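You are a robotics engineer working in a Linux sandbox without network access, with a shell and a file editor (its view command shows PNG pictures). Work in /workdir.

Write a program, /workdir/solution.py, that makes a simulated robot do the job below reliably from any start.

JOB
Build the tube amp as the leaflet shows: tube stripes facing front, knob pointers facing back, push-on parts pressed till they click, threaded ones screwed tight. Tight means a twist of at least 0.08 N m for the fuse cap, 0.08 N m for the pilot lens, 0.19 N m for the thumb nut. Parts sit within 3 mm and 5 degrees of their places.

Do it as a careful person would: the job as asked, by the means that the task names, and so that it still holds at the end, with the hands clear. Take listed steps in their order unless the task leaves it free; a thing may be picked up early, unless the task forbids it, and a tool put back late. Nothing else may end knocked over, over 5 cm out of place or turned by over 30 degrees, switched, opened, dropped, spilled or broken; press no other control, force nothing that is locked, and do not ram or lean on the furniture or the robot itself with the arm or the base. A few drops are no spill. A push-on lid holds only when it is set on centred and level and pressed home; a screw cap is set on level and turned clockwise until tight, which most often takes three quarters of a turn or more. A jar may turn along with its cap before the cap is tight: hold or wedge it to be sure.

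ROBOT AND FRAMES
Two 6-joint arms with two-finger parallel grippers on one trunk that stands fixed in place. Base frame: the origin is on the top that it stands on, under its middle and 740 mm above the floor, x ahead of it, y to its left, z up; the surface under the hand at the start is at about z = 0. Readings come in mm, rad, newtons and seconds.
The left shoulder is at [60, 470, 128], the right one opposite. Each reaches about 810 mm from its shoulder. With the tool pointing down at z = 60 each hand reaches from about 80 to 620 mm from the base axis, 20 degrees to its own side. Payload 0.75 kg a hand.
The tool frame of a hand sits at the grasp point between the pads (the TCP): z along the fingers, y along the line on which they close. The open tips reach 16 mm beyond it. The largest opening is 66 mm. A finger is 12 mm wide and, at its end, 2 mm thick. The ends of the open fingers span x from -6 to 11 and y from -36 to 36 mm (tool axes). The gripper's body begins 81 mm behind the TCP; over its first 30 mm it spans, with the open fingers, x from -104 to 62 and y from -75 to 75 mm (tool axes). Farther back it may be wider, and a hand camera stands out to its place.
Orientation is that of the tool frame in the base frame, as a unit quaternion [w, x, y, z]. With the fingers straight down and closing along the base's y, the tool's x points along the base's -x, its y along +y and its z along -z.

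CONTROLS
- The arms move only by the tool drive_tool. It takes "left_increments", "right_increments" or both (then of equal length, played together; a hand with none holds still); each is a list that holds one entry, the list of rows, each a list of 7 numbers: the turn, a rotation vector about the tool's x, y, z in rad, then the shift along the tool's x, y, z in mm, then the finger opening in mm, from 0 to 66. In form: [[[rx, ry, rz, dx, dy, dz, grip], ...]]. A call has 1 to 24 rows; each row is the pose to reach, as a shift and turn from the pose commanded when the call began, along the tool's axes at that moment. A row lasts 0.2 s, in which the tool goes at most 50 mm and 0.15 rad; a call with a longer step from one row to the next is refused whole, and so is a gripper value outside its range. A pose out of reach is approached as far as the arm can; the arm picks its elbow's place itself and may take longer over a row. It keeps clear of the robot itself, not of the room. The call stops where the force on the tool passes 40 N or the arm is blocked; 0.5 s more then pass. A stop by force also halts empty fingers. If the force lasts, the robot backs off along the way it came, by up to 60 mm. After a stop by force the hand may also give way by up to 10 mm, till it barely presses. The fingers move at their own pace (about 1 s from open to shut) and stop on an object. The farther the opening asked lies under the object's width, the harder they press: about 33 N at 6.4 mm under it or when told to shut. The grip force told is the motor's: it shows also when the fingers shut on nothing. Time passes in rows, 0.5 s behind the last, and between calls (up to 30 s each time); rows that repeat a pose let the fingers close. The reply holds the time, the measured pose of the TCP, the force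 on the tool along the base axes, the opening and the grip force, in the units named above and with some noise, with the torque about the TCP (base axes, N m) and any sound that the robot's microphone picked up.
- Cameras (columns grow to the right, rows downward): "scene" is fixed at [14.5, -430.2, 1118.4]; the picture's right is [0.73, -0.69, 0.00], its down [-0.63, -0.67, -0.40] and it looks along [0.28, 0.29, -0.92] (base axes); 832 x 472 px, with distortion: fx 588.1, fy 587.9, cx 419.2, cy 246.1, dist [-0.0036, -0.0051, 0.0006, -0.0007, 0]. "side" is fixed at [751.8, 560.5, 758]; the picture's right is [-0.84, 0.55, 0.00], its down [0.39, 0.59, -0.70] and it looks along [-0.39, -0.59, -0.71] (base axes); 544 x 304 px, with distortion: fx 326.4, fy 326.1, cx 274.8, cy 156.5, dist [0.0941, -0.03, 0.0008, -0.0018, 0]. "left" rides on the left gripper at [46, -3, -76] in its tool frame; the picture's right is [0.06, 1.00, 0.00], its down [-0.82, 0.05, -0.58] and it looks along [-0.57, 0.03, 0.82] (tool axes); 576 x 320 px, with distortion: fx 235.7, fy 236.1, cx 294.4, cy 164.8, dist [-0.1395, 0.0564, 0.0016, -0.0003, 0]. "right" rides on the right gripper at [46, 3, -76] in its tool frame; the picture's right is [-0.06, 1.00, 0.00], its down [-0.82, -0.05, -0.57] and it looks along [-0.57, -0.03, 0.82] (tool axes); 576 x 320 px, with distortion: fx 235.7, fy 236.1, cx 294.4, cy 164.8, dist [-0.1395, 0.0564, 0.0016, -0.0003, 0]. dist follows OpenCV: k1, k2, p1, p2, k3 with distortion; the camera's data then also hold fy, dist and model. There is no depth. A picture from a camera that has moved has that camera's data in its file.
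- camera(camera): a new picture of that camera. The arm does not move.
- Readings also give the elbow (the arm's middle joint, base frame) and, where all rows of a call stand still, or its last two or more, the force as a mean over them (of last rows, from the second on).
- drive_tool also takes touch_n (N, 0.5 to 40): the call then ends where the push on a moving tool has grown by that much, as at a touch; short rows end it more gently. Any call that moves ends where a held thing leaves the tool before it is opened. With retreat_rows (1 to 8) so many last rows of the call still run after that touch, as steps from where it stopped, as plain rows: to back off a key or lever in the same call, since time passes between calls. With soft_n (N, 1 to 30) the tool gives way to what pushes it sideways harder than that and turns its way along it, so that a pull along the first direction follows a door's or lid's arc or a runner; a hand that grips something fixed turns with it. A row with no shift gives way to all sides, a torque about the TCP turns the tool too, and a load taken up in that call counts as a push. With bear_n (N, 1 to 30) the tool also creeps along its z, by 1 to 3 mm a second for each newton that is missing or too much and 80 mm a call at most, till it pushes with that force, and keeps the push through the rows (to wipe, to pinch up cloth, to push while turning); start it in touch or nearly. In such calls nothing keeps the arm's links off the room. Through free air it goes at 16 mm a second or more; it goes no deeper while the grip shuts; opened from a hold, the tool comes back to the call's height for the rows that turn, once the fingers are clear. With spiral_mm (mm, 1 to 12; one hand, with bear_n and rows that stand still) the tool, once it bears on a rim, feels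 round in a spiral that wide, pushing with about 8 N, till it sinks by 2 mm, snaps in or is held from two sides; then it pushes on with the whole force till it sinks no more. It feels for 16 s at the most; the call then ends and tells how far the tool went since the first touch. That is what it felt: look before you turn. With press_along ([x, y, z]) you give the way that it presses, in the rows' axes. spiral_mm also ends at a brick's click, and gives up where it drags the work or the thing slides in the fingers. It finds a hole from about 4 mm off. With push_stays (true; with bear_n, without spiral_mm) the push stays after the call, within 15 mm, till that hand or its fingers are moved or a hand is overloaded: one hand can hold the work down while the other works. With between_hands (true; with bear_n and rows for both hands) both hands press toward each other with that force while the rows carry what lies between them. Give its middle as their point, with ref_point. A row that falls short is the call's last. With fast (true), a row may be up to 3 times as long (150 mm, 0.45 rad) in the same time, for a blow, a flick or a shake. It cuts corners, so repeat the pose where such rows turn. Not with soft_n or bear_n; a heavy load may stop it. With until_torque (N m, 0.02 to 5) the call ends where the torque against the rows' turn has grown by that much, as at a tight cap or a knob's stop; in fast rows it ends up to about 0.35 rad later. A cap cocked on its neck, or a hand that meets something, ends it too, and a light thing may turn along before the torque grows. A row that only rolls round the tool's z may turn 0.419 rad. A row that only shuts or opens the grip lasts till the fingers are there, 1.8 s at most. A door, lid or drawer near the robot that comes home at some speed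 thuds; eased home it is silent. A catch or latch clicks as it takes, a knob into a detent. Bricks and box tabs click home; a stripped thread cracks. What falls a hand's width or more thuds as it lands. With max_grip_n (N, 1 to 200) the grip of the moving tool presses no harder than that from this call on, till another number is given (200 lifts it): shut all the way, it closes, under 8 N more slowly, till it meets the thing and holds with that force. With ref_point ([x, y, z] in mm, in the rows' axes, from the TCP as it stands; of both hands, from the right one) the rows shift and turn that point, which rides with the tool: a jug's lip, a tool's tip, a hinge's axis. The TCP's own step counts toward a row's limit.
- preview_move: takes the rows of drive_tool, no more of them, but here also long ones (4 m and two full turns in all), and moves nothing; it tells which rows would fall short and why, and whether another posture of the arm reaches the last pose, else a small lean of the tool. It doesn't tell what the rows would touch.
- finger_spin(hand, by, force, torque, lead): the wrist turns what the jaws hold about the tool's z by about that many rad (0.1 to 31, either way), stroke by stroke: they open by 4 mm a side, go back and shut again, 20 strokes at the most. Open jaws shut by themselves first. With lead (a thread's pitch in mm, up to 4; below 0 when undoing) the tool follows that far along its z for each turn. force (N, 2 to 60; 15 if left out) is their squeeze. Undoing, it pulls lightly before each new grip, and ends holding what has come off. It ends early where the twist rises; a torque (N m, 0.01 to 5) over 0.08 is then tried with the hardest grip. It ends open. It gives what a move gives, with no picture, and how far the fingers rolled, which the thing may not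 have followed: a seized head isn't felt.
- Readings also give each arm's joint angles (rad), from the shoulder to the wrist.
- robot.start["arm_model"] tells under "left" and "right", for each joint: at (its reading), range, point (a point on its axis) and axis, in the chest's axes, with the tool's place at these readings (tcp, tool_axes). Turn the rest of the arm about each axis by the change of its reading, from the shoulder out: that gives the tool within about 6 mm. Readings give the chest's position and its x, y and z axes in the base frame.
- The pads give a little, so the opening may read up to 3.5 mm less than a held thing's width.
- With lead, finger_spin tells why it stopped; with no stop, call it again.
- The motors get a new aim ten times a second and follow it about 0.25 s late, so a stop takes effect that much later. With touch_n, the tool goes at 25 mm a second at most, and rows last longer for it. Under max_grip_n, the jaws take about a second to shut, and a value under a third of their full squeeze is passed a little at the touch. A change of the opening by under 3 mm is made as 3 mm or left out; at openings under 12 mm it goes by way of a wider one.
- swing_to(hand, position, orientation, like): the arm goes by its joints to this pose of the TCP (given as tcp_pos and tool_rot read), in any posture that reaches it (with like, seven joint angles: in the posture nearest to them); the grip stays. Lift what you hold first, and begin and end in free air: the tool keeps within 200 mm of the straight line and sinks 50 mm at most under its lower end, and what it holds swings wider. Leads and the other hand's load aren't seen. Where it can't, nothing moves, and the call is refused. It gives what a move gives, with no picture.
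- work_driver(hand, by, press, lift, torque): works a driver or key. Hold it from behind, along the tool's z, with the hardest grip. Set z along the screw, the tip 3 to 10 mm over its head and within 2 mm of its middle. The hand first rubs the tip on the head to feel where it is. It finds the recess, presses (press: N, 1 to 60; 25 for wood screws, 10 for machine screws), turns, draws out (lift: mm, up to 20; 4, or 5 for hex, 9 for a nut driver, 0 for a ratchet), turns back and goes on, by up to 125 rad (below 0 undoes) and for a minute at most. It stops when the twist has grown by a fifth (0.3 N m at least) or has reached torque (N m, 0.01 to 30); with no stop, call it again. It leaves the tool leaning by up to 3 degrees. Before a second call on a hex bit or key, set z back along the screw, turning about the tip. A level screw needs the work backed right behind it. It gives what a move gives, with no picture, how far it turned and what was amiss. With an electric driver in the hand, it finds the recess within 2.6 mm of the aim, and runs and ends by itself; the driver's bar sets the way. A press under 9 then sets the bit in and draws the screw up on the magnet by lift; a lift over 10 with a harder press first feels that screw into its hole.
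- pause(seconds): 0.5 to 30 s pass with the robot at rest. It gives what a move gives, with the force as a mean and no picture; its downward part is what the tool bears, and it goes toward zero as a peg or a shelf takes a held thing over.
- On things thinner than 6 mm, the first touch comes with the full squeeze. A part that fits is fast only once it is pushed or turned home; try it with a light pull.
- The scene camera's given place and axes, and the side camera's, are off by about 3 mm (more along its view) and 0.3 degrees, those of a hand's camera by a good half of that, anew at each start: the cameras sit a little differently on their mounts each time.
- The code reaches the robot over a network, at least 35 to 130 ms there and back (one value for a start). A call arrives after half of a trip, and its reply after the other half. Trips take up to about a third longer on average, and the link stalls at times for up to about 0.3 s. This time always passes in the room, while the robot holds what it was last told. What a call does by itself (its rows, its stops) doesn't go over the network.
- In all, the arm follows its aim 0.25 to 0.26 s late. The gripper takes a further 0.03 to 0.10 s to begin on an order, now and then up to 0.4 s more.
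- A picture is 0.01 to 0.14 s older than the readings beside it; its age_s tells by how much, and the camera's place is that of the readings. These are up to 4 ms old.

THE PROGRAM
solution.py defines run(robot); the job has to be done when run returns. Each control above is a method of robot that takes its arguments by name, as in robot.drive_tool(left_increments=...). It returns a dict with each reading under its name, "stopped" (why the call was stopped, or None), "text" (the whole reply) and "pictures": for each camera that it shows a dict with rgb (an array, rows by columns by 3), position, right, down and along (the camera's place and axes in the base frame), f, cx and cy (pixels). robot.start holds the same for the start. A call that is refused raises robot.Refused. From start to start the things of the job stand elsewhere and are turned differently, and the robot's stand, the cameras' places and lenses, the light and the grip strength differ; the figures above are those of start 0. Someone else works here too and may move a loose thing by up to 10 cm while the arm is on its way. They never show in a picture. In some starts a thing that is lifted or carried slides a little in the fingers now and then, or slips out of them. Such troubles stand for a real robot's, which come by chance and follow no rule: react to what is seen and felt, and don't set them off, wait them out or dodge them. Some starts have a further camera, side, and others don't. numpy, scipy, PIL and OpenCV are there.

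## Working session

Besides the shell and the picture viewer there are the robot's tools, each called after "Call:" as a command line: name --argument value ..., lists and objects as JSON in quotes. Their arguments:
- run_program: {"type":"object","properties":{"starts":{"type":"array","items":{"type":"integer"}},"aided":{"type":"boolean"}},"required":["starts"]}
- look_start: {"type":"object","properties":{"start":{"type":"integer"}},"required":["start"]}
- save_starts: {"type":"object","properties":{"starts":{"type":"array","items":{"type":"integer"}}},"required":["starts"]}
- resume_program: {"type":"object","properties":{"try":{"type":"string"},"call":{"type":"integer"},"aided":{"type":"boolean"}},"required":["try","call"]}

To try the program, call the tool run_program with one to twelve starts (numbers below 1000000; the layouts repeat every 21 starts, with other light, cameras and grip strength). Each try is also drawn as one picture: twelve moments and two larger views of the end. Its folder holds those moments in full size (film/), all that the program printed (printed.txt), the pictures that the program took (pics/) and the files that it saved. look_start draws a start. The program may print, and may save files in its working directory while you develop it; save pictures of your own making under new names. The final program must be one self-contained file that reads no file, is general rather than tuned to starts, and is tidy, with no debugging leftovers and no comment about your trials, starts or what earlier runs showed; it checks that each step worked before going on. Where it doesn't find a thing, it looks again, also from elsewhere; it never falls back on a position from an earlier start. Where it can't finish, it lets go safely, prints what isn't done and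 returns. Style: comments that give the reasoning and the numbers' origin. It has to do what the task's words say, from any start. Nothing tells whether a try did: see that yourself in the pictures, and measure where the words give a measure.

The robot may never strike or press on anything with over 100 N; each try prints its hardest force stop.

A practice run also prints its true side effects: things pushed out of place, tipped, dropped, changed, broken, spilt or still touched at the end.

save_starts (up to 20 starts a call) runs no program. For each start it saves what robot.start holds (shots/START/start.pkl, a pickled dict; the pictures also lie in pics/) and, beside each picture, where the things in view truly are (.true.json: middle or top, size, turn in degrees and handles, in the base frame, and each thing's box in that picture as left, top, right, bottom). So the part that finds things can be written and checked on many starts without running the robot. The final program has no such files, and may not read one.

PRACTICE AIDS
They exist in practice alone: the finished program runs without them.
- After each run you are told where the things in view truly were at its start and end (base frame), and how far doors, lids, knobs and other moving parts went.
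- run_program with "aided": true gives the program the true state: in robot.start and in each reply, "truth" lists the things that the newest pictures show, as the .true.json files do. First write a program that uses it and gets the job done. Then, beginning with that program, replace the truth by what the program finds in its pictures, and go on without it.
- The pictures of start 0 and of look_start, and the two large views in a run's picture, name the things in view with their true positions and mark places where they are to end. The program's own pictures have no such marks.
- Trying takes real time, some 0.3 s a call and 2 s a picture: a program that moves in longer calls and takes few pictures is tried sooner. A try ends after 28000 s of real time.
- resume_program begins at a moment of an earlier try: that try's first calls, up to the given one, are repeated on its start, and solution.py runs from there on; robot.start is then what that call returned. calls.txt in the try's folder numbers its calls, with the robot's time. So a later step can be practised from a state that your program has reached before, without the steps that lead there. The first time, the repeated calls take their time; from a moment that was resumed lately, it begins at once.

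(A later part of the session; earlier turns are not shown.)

```bash
cd /workdir && cat src/c_view.py src/d_shapes.py
```

```text
# ------------------------------------------------------------------------------------------------
# Pictures, and fitting the edges of a model to them
# ------------------------------------------------------------------------------------------------

PAINTS = ("red", "blue", "green", "orange", "brass", "grey", "dark", "glint", "mirror", "dull")


def paint_maps(rgb):
    """Which of the paints each pixel may be, a bit for each. Ratios of colours don't change with the light: the grey table has
    about 0.1 for log red/green and -0.13 for log blue/green in every camera, the boards' wood 0.33 and -0.43."""
    red, green, blue = np.moveaxis(cv2.GaussianBlur(np.log(rgb + 12), (0, 0), 0.8), -1, 0)
    warm, cold = red - green, blue - green
    grey, dark = (warm < 0.45) & (np.abs(cold + 0.1) < 0.21), (warm < 0.6) & (cold < 0.1) & (green < np.log(65))
    glint = cv2.dilate(np.abs(cv2.Laplacian(blue, -1)), np.ones((3, 3))) > 0.1
    # Bare metal mirrors the table, a board or a lamp. A blue end in the shade has lost its colour and is just dull.
    mirror = (cold < -0.03) & (green > np.log(27)) | (green > np.log(200))
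    masks = [warm > 0.7, cold > 0.2, (warm < -0.15) & (cold < -0.2), (warm > 0.48) & (cold < -0.3),
             (np.abs(warm - 0.27) < 0.37) & (cold < -0.6), grey, dark, glint, mirror, ~mirror]
    return sum(mask.astype(np.int16) << bit for bit, mask in enumerate(masks))


def ring(x, y, z, radius, polarity=0, count=28):
    """Edge points of a level circle. An edge point is a row of position, tangent and polarity:
    +1 where the picture gets lighter outward, -1 where darker, 0 where that depends on the light."""
    a = np.linspace(0, 2 * np.pi, count, endpoint=False)
    c, s, zero = np.cos(a), np.sin(a), np.zeros(count)
    return np.c_[x + radius * c, y + radius * s, z + zero, -s, c, zero, polarity + zero]


def line(start, end, polarity=0, count=25):
    """Edge points of a straight line; "outward" is to its right, seen from above."""
    tangent = unit(np.subtract(end, start, dtype=float))
    return np.c_[np.linspace(start, end, count), np.tile(tangent, (count, 1)), np.full(count, polarity)]


def moved_edges(frame, edges):
    return np.c_[apply(frame, edges[:, :3]), edges[:, 3:6] @ frame[:3, :3].T, edges[:, 6]]


def camera_pose(picture):
    axes = np.array([picture["right"], picture["down"], picture["along"]], float).T
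    return pose(picture["position"], rotation(rotation_vector(axes)))


class View:
    """A picture with its lens and the camera's pose in the world."""

    def __init__(self, picture):
        self.frame = camera_pose(picture)
        self.joints, self.tracked = None, False  # for a hand's camera: its arm's posture, and whether it made out the chassis
        rgb = np.asarray(picture["rgb"], np.float32)
        self.height, self.width = rgb.shape[:2]
        self.focal = np.array([picture["f"], picture.get("fy", picture["f"])], float)
        self.centre = np.array([picture["cx"], picture["cy"]], float)
        self.dist = np.array(picture.get("dist", np.zeros(5)), float)
        self.blocked = np.zeros(rgb.shape[:2], bool)
        # In logarithms an edge is as strong in the shade as in the light; the 25 keeps the grain of black down.
        self.log, self.paints = cv2.GaussianBlur(np.log(rgb + 25), (0, 0), 0.7), paint_maps(rgb)
        self.doubt = spread(0.3, 3)  # of the camera's pose
        self.known_slopes = {}

    @property
    def eye(self):
        return place_of(self.frame)

    def pixels(self, local):
        """Pixels of points given in the camera's axes; far outside the picture if they can't be seen."""
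        depth = np.maximum(local[..., 2], 1e-3)
        x, y = local[..., 0] / depth, local[..., 1] / depth
        k1, k2, p1, p2, k3 = self.dist
        r2 = np.minimum(x * x + y * y, 4.0)  # the lens polynomial holds only within the picture
        gain = 1 + r2 * (k1 + r2 * (k2 + r2 * k3))
        bent = np.stack([x * gain + 2 * p1 * x * y + p2 * (r2 + 2 * x * x),
                         y * gain + 2 * p2 * x * y + p1 * (r2 + 2 * y * y)], -1)
        return np.clip(bent * self.focal + self.centre, -5000, 5000)

    def project(self, points, frame=None):
        frame = self.frame if frame is None else frame
        return self.pixels((points - frame[..., None, :3, 3]) @ frame[..., :3, :3])

    def lookup(self, image, uv):
        """The image's values at the nearest pixels."""
        return image[np.clip(np.rint(uv[..., 1]), 0, self.height - 1).astype(int),
                     np.clip(np.rint(uv[..., 0]), 0, self.width - 1).astype(int)]

    def shows(self, uv):
        """Whether these pixels are in the picture and not covered by the hand's own fingers."""
        inside = (uv > 2).all(-1) & (uv[..., 0] < self.width - 3) & (uv[..., 1] < self.height - 3)
        return inside & ~self.lookup(self.blocked, uv)

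    def sees(self, points, solids=(), grow=0.0):
        seen = self.shows(self.project(points))
        for solid in solids:
            seen[seen] = ~solid.hides(points[seen], self.eye, grow)
        return seen

    def block_fingers(self, tool_in_camera, opening):
        """Masks the fingers, with three pixels to spare for the camera's mounting error."""
        mask = np.zeros(self.blocked.shape, np.uint8)
        for side in (-1, 1):
            rings = np.array([[(x, side * (opening / 2 + y), z) for x in (x0, x1) for y in (inner, outer)]
                              for z, x0, x1, inner, outer in FINGER])
            steps = np.linspace(rings[:-1], rings[1:], 5, axis=1).reshape(-1, 4, 3)
            for corners in np.concatenate([steps[:-1], steps[1:]], 1):
                local = apply(tool_in_camera, corners)
                if local[:, 2].min() > 5:
                    cv2.fillConvexPoly(mask, cv2.convexHull(np.rint(self.pixels(local)).astype(np.int32)), 1)
        self.blocked = cv2.dilate(mask, np.ones((7, 7), np.uint8)) > 0

    def normals(self, edges, frame=None):
        """Pixels of the edge points and the picture's directions across the edges."""
        uv = self.project(edges[..., :3], frame)
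        along = unit(self.project(edges[..., :3] + 0.2 * edges[..., 3:6], frame) - uv)
        return uv, np.stack([-along[..., 1], along[..., 0]], -1)

    def slopes(self, blur):
        """The direction of the strongest change of colour at each pixel, at full length only for clear edges."""
        if blur not in self.known_slopes:
            smooth = cv2.GaussianBlur(self.log, (0, 0), blur)
            both = np.stack([cv2.Sobel(smooth, -1, 1, 0), cv2.Sobel(smooth, -1, 0, 1)], -1) / 8
            channel = (both ** 2).sum(-1).argmax(-1)
            best = np.take_along_axis(both, channel[..., None, None], 2)[:, :, 0]
            best /= norm(best, axis=-1, keepdims=True) + 0.02
            best[self.blocked] = best[[0, -1]] = best[:, [0, -1]] = 0
            self.known_slopes[blur] = best.astype(np.float16)  # dozens of views are kept at a time
        return self.known_slopes[blur]

    def agreement(self, slopes, uv, across, polarity):
        """About 1 for an edge point on a picture's edge of its direction, about 0 anywhere else."""
        slope = self.lookup(slopes, uv).astype(float)
        crossing = (slope * across).sum(-1)
        return np.where(polarity == 0, 2.75 * np.abs(crossing) - 1.75 * norm(slope, axis=-1), crossing * polarity)

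    def find_edges(self, edges, reach):
        """Seeks each edge point across its edge, preferring near ones. Gives which were found, where, and the normals."""
        uv, across = self.normals(edges)
        steps = np.arange(-reach - 1, reach + 1.01, 0.5)
        grid = (uv[:, None] + steps[:, None] * across[:, None]).astype(np.float32)
        profile = cv2.remap(self.log, grid[..., 0], grid[..., 1], cv2.INTER_CUBIC, borderMode=cv2.BORDER_REPLICATE)
        change = profile[:, 2:] - profile[:, :-2]
        strength = norm(change, axis=2) * (change.sum(2) * edges[:, 6:7] >= 0)
        before, here, after, steps = strength[:, :-2], strength[:, 1:-1], strength[:, 2:], steps[2:-2]
        score = np.where((here > before) & (here >= after), np.minimum(here, 0.25), 0) * np.exp(-0.85 * (steps / reach) ** 2)
        best = np.arange(len(edges)), score.argmax(1)
        fraction = 0.25 * (before[best] - after[best]) / np.minimum(before[best] - 2 * here[best] + after[best], -1e-6)
        found = score[best] > 0.035
        return found, (uv + (steps[best[1]] + fraction)[:, None] * across)[found], across[found]

    def find_dots(self, points, reach):
        """Seeks small dark dots. Gives which were found, and where."""
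        grey = cv2.transform(self.log, np.full((1, 3), 1 / 3))
        darkness = cv2.GaussianBlur(grey, (0, 0), 2.2) - cv2.GaussianBlur(grey, (0, 0), 0.6)
        steps = np.arange(-reach, reach + 0.01, 0.25)
        offsets = np.stack(np.meshgrid(steps, steps), -1).reshape(-1, 2)
        grid = (self.project(points)[:, None] + offsets).astype(np.float32)
        values = cv2.remap(darkness, grid[..., 0], grid[..., 1], cv2.INTER_CUBIC)
        best = values.argmax(1)
        found = (np.abs(offsets[best]).max(1) < reach) & (values.max(1) > 0.025)
        return found, grid[np.arange(len(points)), best][found]


def likeness(view, shape, frames, blur):
    """For each of a stack of poses: how well the shape's edges and paints agree with the picture, from 0
    to about 1, and what share of it is in the picture."""
    frames, edges, spots = shape.sketches(frames, view.eye)
    cameras = inv(frames) @ view.frame
    uv, across = view.normals(edges, cameras)
    shown = view.shows(uv)
    score = (view.agreement(view.slopes(blur), uv, across, edges[..., 6]) * shown).sum(-1) / (shown.sum(-1) + 1)
    if spots is not None:
        uv, paint = view.project(spots[..., :3], cameras), spots[..., 3].astype(int)
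        counted = view.shows(uv) & (paint >= 0)
        right = (view.lookup(view.paints, uv) >> paint) % 2 == 1
        score = (0.15 + 0.85 * score) * (0.25 + 0.75 * ((right & counted).sum(-1) + 0.7) / (counted.sum(-1) + 1))
    return score, shown.mean(-1)


def robust_step(residuals, size, prior_offset, prior_weight, scale, noise=1.0):
    """One Gauss-Newton step for `size` unknowns with a prior, in which far-off residuals count little.
    residuals(step) gives pixels for a stack of steps. Returns the step and the information in the residuals."""
    table = residuals(np.vstack([np.zeros(size), 1e-4 * np.eye(size)]))
    slope = (table[0] - table[1:]).T / 1e-4
    weight = 1 / (1 + (table[0] / scale) ** 2) / noise ** 2
    information = slope.T @ (slope * weight[:, None])
    return np.linalg.solve(information + prior_weight,
                           slope.T @ (weight * table[0]) - prior_weight @ prior_offset), information


@dataclass
class Fit:
    frame: np.ndarray
    information: np.ndarray  # what the picture alone tells on the frame's twist
    hits: int  # marks that lie on the picture's own
    share: float

    def alone(self, prior, covariance):
        """Takes the prior out of the fit again. Gives the twist that the picture alone speaks for, and its covariance."""
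        noise = inv(self.information + 1e-3 * inv(covariance))
        return noise @ (self.information + inv(covariance)) @ twist_between(prior, self.frame), noise


def fit(view, shape, prior, covariance, solids=()):
    """Moves a shape from its prior pose till its edges and dots meet the picture's. None if too little of it is in view."""
    def visible(frame):
        edges, dots = shape.marks(apply(inv(frame), [view.eye])[0])
        places = apply(frame, dots)
        near = norm(places - view.eye, axis=1) < 1.25 * view.focal[0]  # farther dots are under 2 px
        return edges[view.sees(apply(frame, edges[:, :3]), solids)], dots[near & view.sees(places, solids)]

    def cameras(frame, twists):
        return inv(nudged(frame, twists)) @ view.frame

    weight, (edges, dots) = inv(covariance), visible(prior)
    if len(edges) < 20:
        return None

    # The less is known, the more poses are drawn from the prior; each is also slid across the picture.
    some = edges[::1 + len(edges) // 200]
    draws = np.random.default_rng(0).multivariate_normal(np.zeros(6), covariance, 300)
    blur = np.median(np.std(view.project(some[:, :3], cameras(prior, draws[:30])), axis=0).max(-1))
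    draws = np.vstack([np.zeros(6), draws[:int(np.clip(blur ** 2, 0, 300))]])
    reach = int(np.clip(2 * blur, 4, 12)) // 2 * 2
    slides, starts = np.mgrid[-reach:reach + 1:2, -reach:reach + 1:2].reshape(2, -1).T, []
    for draw, uv, across in zip(draws, *view.normals(some, cameras(prior, draws))):
        score = view.agreement(view.slopes(1.3), uv + slides[:, None], across, some[:, 6]).mean(-1)
        starts.append((score.max(), nudged(prior, draw), uv + slides[score.argmax()]))

    fits = []
    for _, frame, wanted in sorted(starts, key=lambda start: -start[0])[:4]:
        step, _ = robust_step(lambda d: (wanted - view.project(some[:, :3], cameras(frame, d))).reshape(len(d), -1),
                              6, twist_between(prior, frame), weight, 1e3)
        frame = nudged(frame, step)
        for reach in (4, 3, 2, 2):
            edges, dots = visible(frame)
            if len(edges) < 20:
                break
            on_edge, edge_uv, across = view.find_edges(moved_edges(frame, edges), reach)
            on_dot, dot_uv = view.find_dots(apply(frame, dots), min(reach, 3)) if len(dots) else ([], np.zeros((0, 2)))

            def residuals(d):
                frames = cameras(frame, d)
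                return np.hstack([((edge_uv - view.project(edges[on_edge, :3], frames)) * across).sum(-1),
                                  1.5 * (dot_uv - view.project(dots[on_dot], frames)).reshape(len(d), -1)])
            for _ in range(3):
                step, information = robust_step(residuals, 6, twist_between(prior, frame), weight, 0.3 * reach)
                frame = nudged(frame, step)
        else:
            hits = int((np.abs(residuals(np.zeros((1, 6)))) < 0.8).sum())
            fits.append(Fit(frame, information, hits, hits / (len(edges) + 2 * len(dots))))
    return max(fits, key=lambda found: found.hits, default=None)


# ------------------------------------------------------------------------------------------------
# What the things look like
# ------------------------------------------------------------------------------------------------
# All sizes come from fitting these models to close hand-camera pictures taken from many sides.

class Printed:
    """A shape whose edges and dots lie on its top, so that the same ones show from anywhere above."""

    def __init__(self, edges, dots=()):
        self.edges, self.dots = np.vstack(edges), np.reshape(dots, (-1, 3))

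    def marks(self, eye):
        return self.edges, self.dots

    def sketches(self, frames, eye):
        return frames, self.edges[::1 + len(self.edges) // 150], None


class Turned:
    """A shape that is round about its z. Its origin is the middle of its lower end."""

    def __init__(self, outline, rims, bends=(), glass=None, paints=(), mark=()):
        """Outline, rims and bends are pairs of z and radius. The outline bounds what is opaque, from the
        bottom up. Rims always show as edges; bends, the soft corners of a dome, only where the sight grazes
        them. Glass is a clear wall: z from, z to and radius. Paints are z, radius and colour of places on
        the surface. The mark is the edges of a stripe or pointer."""
        self.outline = np.array(outline, float)
        self.height = self.outline[-1, 0]
        self.walls = [(*low, *high) for low, high in zip(self.outline, self.outline[1:]) if high[0] - low[0] > 1.4]
        if glass:
            self.walls.append((glass[0], glass[2], glass[1], glass[2]))
        self.rims, self.bends = (np.vstack([np.zeros((0, 7))] + [ring(0, 0, z, r, 0, int(8 + 2.4 * r)) for z, r in circles])
                                 for circles in (rims, bends))
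        self.mark = np.vstack(mark) if mark else None
        spots = np.array([(r * np.cos(a), r * np.sin(a), z, PAINTS.index(paint))
                          for z, r, paint in paints for a in rad([-50, -25, 0, 25, 50])])
        # For searching: a fixed number of edge points and painted spots, as seen from every 10 degrees of height.
        self.edge_table, self.spot_table = [], []
        for angle in rad(np.arange(5, 180, 10)):
            eye = 300 * (np.sin(angle) * X + np.cos(angle) * Z) + self.height / 2 * Z
            edges, shown = self.marks(eye)[0], ~self.covers(spots[:, :3], eye)
            self.edge_table.append(edges[np.linspace(0, len(edges) - 1, 60).astype(int)])
            self.spot_table.append(np.c_[spots[:, :3], np.where(shown, spots[:, 3], -1)])
        self.edge_table, self.spot_table = np.array(self.edge_table), np.array(self.spot_table)

    def facing(self, points, eye, dz):
        """Above zero where the wall dz higher than each point is turned toward the eye."""
        z, radius = points[:, 2] + dz, np.hypot(points[:, 0], points[:, 1])
        slope = (np.interp(z + 0.01, *self.outline.T) - np.interp(z - 0.01, *self.outline.T)) / 0.02
        return (np.c_[points[:, :2], -slope * radius] * (eye - points)).sum(1)

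    def covers(self, points, eye):
        """Whether the shape hides these points of its own from the eye."""
        ray = points[..., None, :] + unit(eye - points)[..., None, :] * np.geomspace(1, 70, 16)[:, None]
        radius = np.interp(ray[..., 2], *self.outline.T, left=0, right=0)
        return (np.hypot(ray[..., 0], ray[..., 1]) < radius - 0.2).any(-1)

    def marks(self, eye):
        """The edges that an eye at this place sees, and no dots."""
        grazed = self.facing(self.bends[:, :3], eye, -0.1) * self.facing(self.bends[:, :3], eye, 0.1) < 0
        edges = [self.rims, self.bends[grazed]]
        for z0, r0, z1, r1 in self.walls:
            graze = (r0 + (r1 - r0) / (z1 - z0) * (eye[2] - z0)) / np.hypot(*eye[:2])
            for side in (-1, 1) * int(abs(graze) < 1):
                a = np.arctan2(eye[1], eye[0]) + side * np.arccos(graze)
                out, count = np.array([np.cos(a), np.sin(a), 0]), int(np.ceil((z1 - z0) / 2.5))
                edges.append(line(r0 * out + z0 * Z, r1 * out + z1 * Z, 0, 2 * count + 1)[1::2])
        edges = np.vstack(edges)
        return edges[~self.covers(edges[:, :3], eye)], np.zeros((0, 3))

    def facing_mark(self, eyes):
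        """The cosine of the angle at which these eyes see the mark: a pointer lies on the top, a stripe on the wall."""
        middle = self.mark[:, :3].mean(0)
        return unit(eyes - middle) @ (Z if middle[2] >= self.height else unit(middle * [1, 1, 0]))

    def sketches(self, frames, eye):
        """The frames turned to face the eye, and the tabled edges and spots for each."""
        x, y, z = np.einsum("ni,nij->jn", eye - place_of(frames), frames[:, :3, :3])
        row = np.minimum(np.arctan2(np.hypot(x, y), z - self.height / 2) // rad(10), 17).astype(int)
        return frames @ turn(Z, np.arctan2(y, x)), self.edge_table[row], self.spot_table[row]


class Marked:
    """A turned shape together with its stripe or pointer, once it is known roughly where that is."""

    def __init__(self, shape):
        self.shape = shape

    def shows(self, eye):
        return bool(self.shape.facing_mark(eye) > 0.3)

    def marks(self, eye):
        edges, dots = self.shape.marks(eye)
        return np.vstack([edges] + [self.shape.mark] * self.shows(eye)), dots


def rectangle(x, y, z, polarity=0, count=25, corner=6):
    """Edge points of a level rectangle with these half sides, without its corners."""
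    corners = np.array([(-x, -y, z), (x, -y, z), (x, y, z), (-x, y, z)], float)
    return np.vstack([line(a + corner * unit(b - a), b - corner * unit(b - a), polarity, count)
                      for a, b in zip(corners, np.roll(corners, -1, 0))])


# The chassis's frame lies on the table under the middle octal socket; x runs to the right and y to the back.
PLATE = 56.0
FUSE_AT, LENS_AT = (-155.0, -82.0), (157.0, -82.0)
KNOBS_AT = [(x, -72.0) for x in (34.0, 73.0, 112.0)]
SMALL_AT = [(x, -60.0) for x in (-104.0, -58.0, -12.0)]
CLAMPS_AT = [(x, 74.0) for x in (-29.0, 29.0)]
OCTALS_AT = [(x, 0.0) for x in (-58.0, 0.0, 58.0)]
POSTS_AT = [(x, 0.0) for x in (-104.0, 104.0)]
FUSE_TOP, LENS_TOP, SHAFT_TOP, SMALL_TOP, CLAMP_TOP, OCTAL_TOP = 79.0, 66.0, 70.0, 64.5, 68.0, 71.0
POST_TOP, STUD_TOP = 160.0, 180.0

CHASSIS = Printed(
    [ring(*at, OCTAL_TOP - 0.55, 17.8, 0, 40) for at in OCTALS_AT]
    + [ring(*at, SMALL_TOP, 12.1, -1) for at in SMALL_AT] + [ring(*at, SMALL_TOP - 1, 6.2, 1, 20) for at in SMALL_AT]
    + [ring(*at, CLAMP_TOP, 15.7, 1, 36) for at in CLAMPS_AT]
    + [ring(*FUSE_AT, FUSE_TOP, 8.9, 0, 20), ring(*LENS_AT, LENS_TOP - 0.4, 10, 0, 20), ring(*LENS_AT, LENS_TOP, 7.5, 0, 20),
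       line((-178.8, 105, 53.5), (-178.8, -105, 53.5), -1), line((178.8, -105, 53.5), (178.8, 105, 53.5), -1),
       line((170, 110.1, 52), (-170, 110.1, 52), -1, 40), line((-170, -110.1, 52), (170, -110.1, 52), -1, 40)],
    # Printed dots round the knob shafts, and the octal sockets' pin holes but for the two beside the keyway.
    [(x + 16.2 * np.sin(a), y + 16.2 * np.cos(a), PLATE) for x, y in KNOBS_AT for a in rad(np.arange(-135, 136, 27))]
    + [(x + 8.9 * np.cos(a), y + 8.9 * np.sin(a), OCTAL_TOP) for x, y in OCTALS_AT for a in rad(np.arange(-22.5, 203, 45))])
CHASSIS_BODY = box((-184, 184), (-110, 110), (0, PLATE))
CHASSIS_FITTINGS = (
    [box((side * 88, side * 171), (63, 96), (PLATE, PLATE + 62)) for side in (-1, 1)]
    + [box((side * 99, side * 160), (50, 108), (PLATE, PLATE + 54)) for side in (-1, 1)]
    + [cylinder(*at, (PLATE, POST_TOP), 7) for at in POSTS_AT] + [cylinder(*at, (POST_TOP, STUD_TOP), 3) for at in POSTS_AT]
    + [cylinder(*at, (PLATE, OCTAL_TOP), 18) for at in OCTALS_AT] + [cylinder(*at, (PLATE, SMALL_TOP), 12) for at in SMALL_AT]
    + [cylinder(*at, (PLATE, CLAMP_TOP), 18) for at in CLAMPS_AT] + [cylinder(*at, (PLATE, SHAFT_TOP), 3) for at in KNOBS_AT]
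    + [cylinder(*FUSE_AT, (PLATE, FUSE_TOP), 9), cylinder(*LENS_AT, (PLATE, LENS_TOP), 10)])

# Two boards hold the parts: one has rings for the tubes, the other rings for fuse and lens and rests for the guard.
BOARD_TOP = 8.0
BOARD_BODY = box((-126, 126), (-99, 99), (0, BOARD_TOP))
SMALL_RINGS, BIG_RINGS = ([(x, y) for y in (-62.0, 0.0, 62.0)] for x in (-96.0, -32.0))
FUSE_RING, LENS_RING = (90.0, 68.0), (90.0, 12.0)
TUBE_BOARD = Printed([rectangle(126, 99, BOARD_TOP, 0, 30)] + [ring(*at, 16.3, r, 0, 10) for at in SMALL_RINGS for r in (6.3, 13.4)]
                     + [ring(*at, 23.5, r, 0, 10) for at in BIG_RINGS for r in (4.3, 17.9)])
TUBE_BOARD_FITTINGS = [cylinder(*at, (0, 16), 13.5) for at in SMALL_RINGS] + [cylinder(*at, (0, 23.5), 18) for at in BIG_RINGS]
KNOB_BOARD = Printed([rectangle(126, 99, BOARD_TOP, 0, 30), ring(*FUSE_RING, 30, 8.9, 0, 20), ring(*FUSE_RING, 30, 3.7, 0, 10),
                      ring(*LENS_RING, 16, 10.4, 0, 20), ring(*LENS_RING, 16, 6.4, 0, 14)])
KNOB_BOARD_FITTINGS = ([cylinder(*FUSE_RING, (0, 30), 9), cylinder(*LENS_RING, (0, 16), 10.5)]
                       + [box((x - 6, x + 6), (-90, -30), (0, 20)) for x in (-65, 65)])

# The leaflet stands on a wedge, 422 wide, and leans back by 28 degrees. Its frame lies at the middle of its foot.
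LEAN = turn(Y, rad(28))
LEAFLET = Printed([moved_edges(LEAN, edges) for edges in (line((0, 205, 1), (0, -205, 1), -1, 60),
                                                          line((0, 211, 10), (0, 211, 200)), line((0, -211, 10), (0, -211, 200)))])
LEAFLET_BODY = box((0, 150), (-213, 213), (-80, 310)).moved(LEAN)


def octal_tube(height, base):
    """A big tube: spigot, base with its stripe, and in the glass a mica disc, the anode and a mirror dome."""
    dome = [(height - 8, 13.4), (height - 4, 11.2)]
    return Turned([(0, 4), (14, 4), (14, 15.8), (34, 15.8), (34, 4), (42, 4), (42, 13), (42.6, 13), (42.6, 7),
                   (height - 12.3, 7), (height - 12.3, 14.2), *dome, (height + 0.8, 0)],
                  [(14, 15.8), (34, 15.8), (42.6, 13), (42.6, 7), (height - 12.3, 14.2)], dome, (34, height - 11, 14.3),
                  [(20, 15.8, base), (28, 15.8, base), (52, 7, "dark"), (height - 22, 7, "dark")],
                  [line((3.1, -16.1, 17), (3.1, -16.1, 32), -1, 10), line((-3.1, -16.1, 32), (-3.1, -16.1, 17), -1, 10)])


GUARD_BODY, GUARD_PITCH = box((-118, 118), (-23, 23), (0, 8)), 12
LENS_DOME = [(20.3, 8.3), (22.7, 6.9), (24.1, 3.9)]
SMALL_DOME = [(46.4, 10), (50.8, 7.6)]
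CAN = [(0, 12.5), (1, 13.5), (75, 13.5), (76, 12.5)]
SHAPES = {
    "fuse cap": Turned([(0, 3), (21.3, 3), (21.3, 12.1), (35, 12.1)], [(0, 3), (21.3, 12.1), (35, 12.1)],
                       paints=[(2, 3, "glint"), (19, 3, "glint"), (28, 12.1, "grey"), (35, 6, "grey")]),
    "pilot lens": Turned([(0, 6), (7, 6), (7, 11.7), (18, 11.7), (18, 9.1), *LENS_DOME, (24.6, 0)],
                         [(0, 6), (7, 6), (7, 11.7), (18, 11.7), (18, 9.1)], LENS_DOME,
                         paints=[(*at, "green") for at in LENS_DOME] + [(3, 6, "glint"), (12, 11.7, "glint")]),
    "knob": Turned([(0, 12.5), (2, 12.5), (2, 10.9), (18, 10.3)], [(0, 3.2), (1, 12.5), (18, 10.3)],
                   paints=[(0, 8, "dark"), (1, 12.5, "dark"), (7, 10.7, "dark"), (13, 10.5, "dark"), (18, 7, "grey")],
                   # So many points, because the pointer's edges are far clearer than the black outline.
                   mark=[line((1.3, 1.5, 18.7), (1.3, 10, 18.7), -1, 100), line((-1.3, 10, 18.7), (-1.3, 1.5, 18.7), -1, 100)]),
    "small tube": Turned([(0, 1), (14, 1), (14, 9.3), (14.5, 9.3), (14.5, 5.1), (43.6, 5.1), (43.6, 10.3), *SMALL_DOME, (54.7, 0)],
                         [(14.5, 9.3), (14.5, 5.1), (43.6, 10.3)], SMALL_DOME, (7, 45, 10.5),
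                         [(z, 5.1, "dark") for z in (19, 26, 33)] + [(52.5, 4, "grey")]),
    "shield": Turned([(0, 14.8), (10, 14.8), (13, 14.3), (60.2, 14.3), (62, 13)], [(0, 14.8), (0, 13.5), (62, 13), (62, 6.7)],
                     [(60.2, 14.3)], paints=[(z, 14.3, "red") for z in (15, 31, 47)] + [(62, 10, "red"), (0, -9, "dull"), (0, 9, "dull")]),
    "capacitor": Turned(CAN, [(76, 10.4)], CAN, paints=[(z, 13.5, "blue") for z in (15, 38, 61)]
                        + [(z, radius, paint) for z, paint in ((0, "dull"), (76, "mirror")) for radius in (-5, 5)]),
    "power tube": octal_tube(92, "dark"),
    "rectifier": octal_tube(84, "orange"),
    "guard": Printed([rectangle(118, 23, 8, 0, 20)] + [ring(x, 0, 8, 3.6, 0, 14) for x in (-104, 104)]
                     + [line((x + 2.6 * side, -14 * side, 8.4), (x + 2.6 * side, 14 * side, 8.4), -1, 4)
                        for x in np.arange(-78, 79, GUARD_PITCH) for side in (-1, 1)]),
    "thumb nut": Turned([(0, 7), (4, 7), (4, 12.8), (14, 12.8)], [(0, 3.1), (0, 7), (4, 12.8), (14, 12.8), (14, 3.1)],
                        paints=[(4, 10, "brass"), (9, 12.8, "brass"), (14, 10, "brass"), (14, 6, "brass")]),
}
```

```bash
cd /workdir && cat src/g_plan.py
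```

```text
# ------------------------------------------------------------------------------------------------
# Choosing arm and grasp, and a place to set a part down on where no one grasp will do
# ------------------------------------------------------------------------------------------------

HOVER = 14.0  # how far a part or the finger tips stay above what they are to meet, till a picture has been taken
PUSH_GAP = 3.0  # how far behind a part the tips come down to push it


@dataclass
class Move:
    cost: float
    arm: Arm
    grasp: np.ndarray  # the tool's pose in the part's frame
    seat: Seat
    spin: np.ndarray  # the part's pose in the seat's frame
    stroke: float = 0.0  # how far the hand can then turn it clockwise


def rise_for(kind, frame, tools):
    """How far the open hand must go up for its tips to clear a part in this pose."""
    top = (apply(frame, kind.spheres[:, :3])[:, 2] + kind.spheres[:, 3]).max()
    return top + HOVER - (place_of(tools) + TIP * axis_of(tools))[..., 2]


def strokes(costs):
    """For each grasp: through how many spins the hand can turn on clockwise."""
    free, steps = np.isfinite(costs), 0
    for step in range(1, costs.shape[-1]):
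        free = free & np.isfinite(np.roll(costs, step, -1))
        steps = steps + free
    return steps


def links(first, second):
    """The cost of one grasp in two poses, by the part's spin in the second: spins x arms x grips x grasp's spins."""
    return np.array([first + np.roll(second, -spin, -1) for spin in range(first.shape[-1])])


def levelling(frame):
    """The spin about its axis from which grasps are tabled for a part in this pose, so that some close level."""
    return turn(Z, np.arctan2(-frame[2, 1], -frame[2, 0]) * (abs(frame[2, 2]) < 0.98))


class Planner:
    def __init__(self, cell):
        self.cell = cell
        self.snags = []  # the tool's poses where the present step has gone wrong before

    def shyness(self, tools):
        """A cost for being placed and turned like one of the snags, so that the next try is another one."""
        twists = [twist_between(snag, tools) / [0.6, 0.6, 0.6, 25, 25, 100] for snag in self.snags]
        return sum(1.5 * np.exp(-(twist ** 2).sum(-1)) for twist in twists)

    def costs(self, part, frame, depth=0.0, wanted=True, grasps=None):
        """What each grasp of the part in this pose costs, by arm, grip and spin. The cost is infinite where an arm
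        can't come straight down to it. It grows with the hand's tilt, near things and joint limits, for
        a stretched arm, whose height is hard to set, and where a neighbour hides the part from the camera."""
        cell, kind = self.cell, part.kind
        grasps = kind.grasps if grasps is None else grasps
        tools = frame @ grasps
        tilt, slant = angle_between(axis_of(tools), -Z), np.abs(tools[..., 2, 1])
        costs, solids = np.full((2, *tilt.shape), np.inf), cell.furniture + cell.things([part])
        for arm, cost, chosen in zip(cell.arms, costs, np.broadcast_to(wanted & (tilt < rad(68)) & (slant < 0.55), costs.shape)):
            heights = np.array([0, 0.3, 1])[:, None] * np.maximum(rise_for(kind, frame, tools[chosen]), depth + HOVER)
            joints = arm.joints_for(shift(z=heights) @ tools[chosen])
            slack, gap = joint_slack(joints).min(0), np.zeros(chosen.sum())
            free = (slack > 0) & (np.ptp(joints, axis=0).max(-1) < 1)
            for stage in joints[::-1]:
                gap[free] = cell.gaps(arm, stage[free], kind.opening, solids)
                free &= gap > 1
            cost[chosen] = np.where(free, 0.5 * (tilt[chosen] / rad(45)) ** 2 + (slant[chosen] / 0.35) ** 2
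                                    + np.maximum(1 - gap / 6, 0) ** 2 + np.maximum(1 - slack / 0.2, 0) ** 2
                                    + np.maximum(2.1 - 2 * joints[0, :, 2], 0) ** 2, np.inf)
        if not depth:
            core = apply(frame, [kind.core * Z])[0]
            eyes = place_of(shift(z=rise_for(kind, frame, tools)) @ tools @ cell.arms[0].mount)
            costs += 2 * np.any([solid.hides(eyes, core) for solid in solids if solid.half.min() > 5 and solid.distance(core) > 0], 0)
        off_middle = 0 if kind.round else np.abs(grasps[..., 0, 3]) / 150  # the guard would hang askew
        return costs + off_middle + self.shyness(tools)

    def ease(self, part, frame):
        """The cost of the best grasp of the part in this pose."""
        return self.costs(part, frame @ levelling(frame)).min()

    def seat_costs(self, part, seat, frame):
        """The costs in a socket count double, and a thread wants long strokes. Also gives those, in rad."""
        costs = 2 * self.costs(part, frame, seat.depth * (part.seat is None))
        # A camera that looks along a long part's axis sees neither its lower end nor how it leans.
        sights = apply(part.kind.grasps, [place_of(self.cell.arms[0].mount)])[..., 0, :]
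        costs += (part.kind.height > 30) * 1.5 * np.maximum(1 - np.hypot(sights[..., 0], sights[..., 1]) / 60, 0)
        if seat.sleeve:  # the aim is good enough for it only if the picture also shows half of the chassis
            arm, marks = self.cell.arms[0], apply(self.cell.chassis.frame, CHASSIS.edges[::8, :3])
            shown = arm.would_show(shift(z=HOVER) @ frame @ part.kind.grasps @ arm.mount, marks).mean(-1)
            costs += 2.5 * np.maximum(1 - shown / 0.5, 0)
        turns = strokes(costs) * 2 * np.pi / part.kind.spins
        return costs + seat.threaded * 2.5 / (turns + 0.3), turns

    def best(self, part, costs, seat, spins, turns=None):
        """The cheapest move among the links with these spins."""
        kind, costs = part.kind, costs[spins]
        costs = costs + self.cell.random.uniform(0, 0.05, costs.shape)  # so that a second try differs from the first
        spin, arm, grip, around = np.unravel_index(costs.argmin(), costs.shape)
        stroke = 0 if turns is None else turns[arm, grip, (around + spins[spin]) % kind.spins]
        return Move(costs.min(), self.cell.arms[arm], kind.grasps[grip, around], seat, kind.spun(spins[spin]), stroke)

    def stopovers(self, part, pitch):
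        """Free places for setting the part down with its axis at this angle from the vertical."""
        cell, kind, others = self.cell, part.kind, self.cell.obstacles([part])
        rings = [] if pitch else [ring for ring in cell.rings(kind) if kind.fits_among(cell.loose_solids([part]), ring.frame, 1)]
        if not pitch and kind.sections[0][2] < 0.3 * kind.core:  # it doesn't stand safely on its stem
            return rings
        places = cell.places(FIELD_X, FIELD_Y)
        reach = np.ones((int(kind.size / 2) + 3,) * 2)
        flat = cv2.erode(places[..., 2], reach) == cv2.dilate(places[..., 2], reach)
        places = places[::4, ::4][(flat & (places[..., 2] < PLATE))[::4, ::4]]
        room = np.min([solid.distance(places + 15 * Z) for solid in others], 0)
        out = np.array([norm(places - arm.shoulder, axis=1) for arm in cell.arms])
        merits = np.where((room > kind.size * np.sin(pitch) + 30) & (out.min(0) > 250), np.minimum(room, 90) - out.max(0) / 10, -np.inf)
        frames, yaws = [], np.arange(0, 360, 60 if np.sin(pitch) > 0.1 else 360)
        while np.isfinite(merits).any() and len(frames) < max(6 * len(yaws), 10):
            place = places[merits.argmax()]
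            merits[norm(places - place, axis=1) < 80] = -np.inf
            rests = turn(Z, rad(yaws + 30 * (len(frames) % 12 == 6))) @ turn(Y, pitch)
            frames += list(pose(place + kind.rest_height(pitch) * Z) @ rests @ shift(z=-kind.core))
        return rings + [Seat(kind, None, frame) for frame in frames]

    def plan(self, part, seat):
        """The next move: to the seat if a good grasp fits both ends, else to where the part can be taken anew."""
        kind, spins, level = part.kind, np.arange(part.kind.spins), levelling(part.frame)
        here = self.costs(part, part.frame @ level)
        there, turns = self.seat_costs(part, seat, seat.frame @ level)
        move = self.best(part, links(here, there), seat, spins[:1] if kind.marked else spins, turns)
        move.cost = move.cost if part.oriented else np.inf

        wanted = np.isfinite(here + np.zeros_like(there)).any(-1, keepdims=True) | np.isfinite(there).any(-1, keepdims=True)
        # Upright is best. What is upside down and hemmed in may first have to go to a freer place as it is.
        upright = np.full(here.shape, np.inf)
        for pitch, enough in ((0, 3), (np.pi / 2, 8), (angle_between(axis_of(part.frame), Z), 99)):
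            for stop in self.stopovers(part, pitch) if move.cost > enough else ():
                between = self.costs(part, stop.frame, stop.depth, wanted)
                onward = links(there, between).min((1, 2, 3))
                if not part.oriented:  # the mark must come round to the other side
                    onward = 4 + (stop.frame @ kind.spun(spins))[:, :3, 1] @ (part.frame @ level)[:3, 1] + 6 * pitch
                # Where two moves won't do either, the part should get upright, or to where it can be set upright.
                upright = upright if pitch else np.minimum(upright, between)
                detour = 20 + 3 * pitch + min(links(upright, between).min(), 5) / 2 + self.cell.random.uniform(0, 0.5)
                onward = np.minimum(onward if kind.marked else np.full(kind.spins, onward.min()), detour)
                way = self.best(part, links(here, between) + 1.5 + onward[:, None, None, None], stop, spins)
                move = min(move, way, key=lambda option: option.cost)
        if np.isinf(move.cost):
            raise Trouble(f"no way is found to bring the {kind.name} to its place")
        move.grasp, move.spin = level @ move.grasp, (level if move.seat is seat else np.eye(4)) @ move.spin @ inv(level)
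        return move

    def plan_aside(self, arm):
        """The move that sets the held part down as it is now held: best where it came from, unless that is a seat of the chassis."""
        part, moves = arm.part, []
        spins = part.kind.spun(np.arange(part.kind.spins))
        stops = [(50 * (part.origin in self.cell.seats), part.origin)]
        stops += [(1 + pitch, stop) for pitch in (0, np.pi / 2) for stop in self.stopovers(part, pitch)]
        for handicap, stop in stops:
            costs = self.costs(part, stop.frame, stop.depth, grasps=spins[None] @ inv(part.hold))[self.cell.arms.index(arm), 0]
            moves.append(Move(handicap + costs.min(), arm, inv(part.hold), stop, spins[costs.argmin()]))
        return min(moves, key=lambda move: move.cost)

    def plan_stroke(self, part):
        """The grasp from which a threaded part can best be turned on."""
        costs, turns = self.seat_costs(part, part.seat, part.frame)
        move = self.best(part, costs[None], part.seat, [0], turns)
        if np.isinf(move.cost):
            raise Trouble(f"no arm can turn the {part.kind.name}")
        return move

    def plan_press(self, part, opening):
        """The pose in which the finger tips best stand on top of a seated part. Gives arm, pose and the point of touch."""
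        cell, leans = self.cell, rad(np.arange(-60, 61, 10))
        points = np.array([(PAD - 6 * np.sign(lean), 0, TIP) for lean in leans])  # a leaning tip stands on its lower edge
        tools = (part.seat.frame @ shift(z=part.kind.height) @ turn(Z, rad(np.arange(0, 360, 15)))[:, None]
                 @ turn(Y, leans) @ HAND_DOWN @ pose(-points))
        options = []
        for arm in cell.arms:
            joints = arm.joints_for(shift(z=[0, 2 * HOVER])[:, None, None] @ tools)
            slack = joint_slack(joints).min(0)
            for at in zip(*np.nonzero(slack > 0)):
                gap = cell.gaps(arm, joints[0][at], opening, cell.furniture + cell.things([part]))
                cost = 2 * leans[at[1]] ** 2 + max(1 - gap / 8, 0) ** 2 + max(1 - slack[at] / 0.3, 0) ** 2 + self.shyness(tools[at])
                options += [(cost, arm, tools[at], points[at[1]])] * bool(gap > 1)
        if not options:
            raise Trouble(f"no arm can press on the {part.kind.name}")
        return min(options, key=lambda option: option[0])[1:]

    def pushes(self, part, floor):
        """Ways and lengths by which the part can slide to where it is easier to take, the best first."""
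        kind, (x, y, z) = part.kind, axis_of(part.frame)
        others = self.cell.obstacles([part]) + [board.solids()[0] for board in self.cell.boards if floor < BOARD_TOP]
        lengths, options = np.arange(0, 91, 5), []
        for step in range(8):
            way = turn(Z, np.arctan2(y, x) + step * np.pi / 4)[:3, 0]
            gaps = clearance(others, apply(pose(np.outer(lengths, way)) @ part.frame, kind.spheres[:, :3]), kind.spheres[:, 3])
            level = self.cell.floors(part.core + np.outer(lengths + 5, way))[:, 2] == floor  # it must not fall off a board
            rolls = abs(z) < 0.2 and step % 4 > 0  # pushed from the side, what lies flat may roll anywhere
            for length in lengths[np.cumprod(level & (gaps > min(gaps[0], 1) - 1.5)) > 0][3::3]:
                ease = max(self.ease(part, pose(slid * way) @ part.frame) for slid in (length - 4, length + 2))
                # Where no push promises a grasp, any one at least makes the part lie differently.
                options.append((min(ease, self.cell.random.uniform(20, 25)) + length / 100 + 3 * rolls, way, length))
        return [option[1:] for option in sorted(options, key=lambda option: option[0])]

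    def plan_push(self, part):
        """A push with the shut finger tips that frees a wedged part. Gives the arm, the tool's first pose and the shift."""
        cell, arm, fingers = self.cell, self.cell.nearest_arm(part.core), hand_spheres(0)[:2 * len(FINGER_SPHERES)]
        x, y, floor = cell.floors(part.core[None])[0]
        solids, backs = cell.furniture + cell.things([part]), np.arange(8, part.kind.size + 40, 1.5)
        for way, length in self.pushes(part, floor)[:20]:
            # The hand's spin, its lean about x and y, its offset to the side and its lift are drawn at random, then round the best ones.
            draws, push = cell.random.normal(0, [2, 0.4, 0.4, 2, 8], (1200, 5)), (length + PUSH_GAP) * way
            for _ in range(4):
                # The lower the tips the better, but between a round part and a wall there is room only higher up.
                lifts = np.minimum(np.abs(draws[:, 4]), max(min(part.core[2] - floor, 16), 3))
                hands = (pose(np.outer(draws[:, 3], np.cross(Z, way)) + np.outer(lifts, Z), rotation(draws[:, 1:4] * [1, 1, 0]))
                         @ turn(Z, draws[:, 0]))
                tools = pose((x, y, floor + 6) - np.outer(backs, way))[:, None] @ hands @ HAND_DOWN @ shift(-PAD, 0, -TIP)
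                back = (clearance(part.solids(), apply(tools, fingers[:, :3]), fingers[:, 3]) > PUSH_GAP).argmax(0)
                tools = tools[back, np.arange(len(draws))]
                joints = arm.joints_for(pose([0 * Z, push / 2, push, 20 * Z, 60 * Z, push + 60 * Z])[:, None] @ tools)
                free = (joint_slack(joints).min(0) > 0.05) & (np.ptp(joints, axis=0).max(-1) < 1) & (back > 0)
                gap = np.full(len(draws), -99.0)
                gap[free] = cell.gaps(arm, joints[:, free], 0, solids).min(0)
                costs = (backs[back] / 10 + ((draws[:, 1:] / [1, 1, 6, 12]) ** 2).sum(1) + 6 * np.maximum(1 - gap / 6, 0) ** 2
                         + self.shyness(tools))
                draws = np.repeat(draws[np.argsort(costs)[:15]], 25, 0) + cell.random.normal(0, [0.15, 0.05, 0.05, 1, 1.5], (375, 5))
            if gap[costs.argmin()] > 1:
                return arm, tools[costs.argmin()], push
        raise Trouble(f"the fingers find no room at the {part.kind.name}")
```

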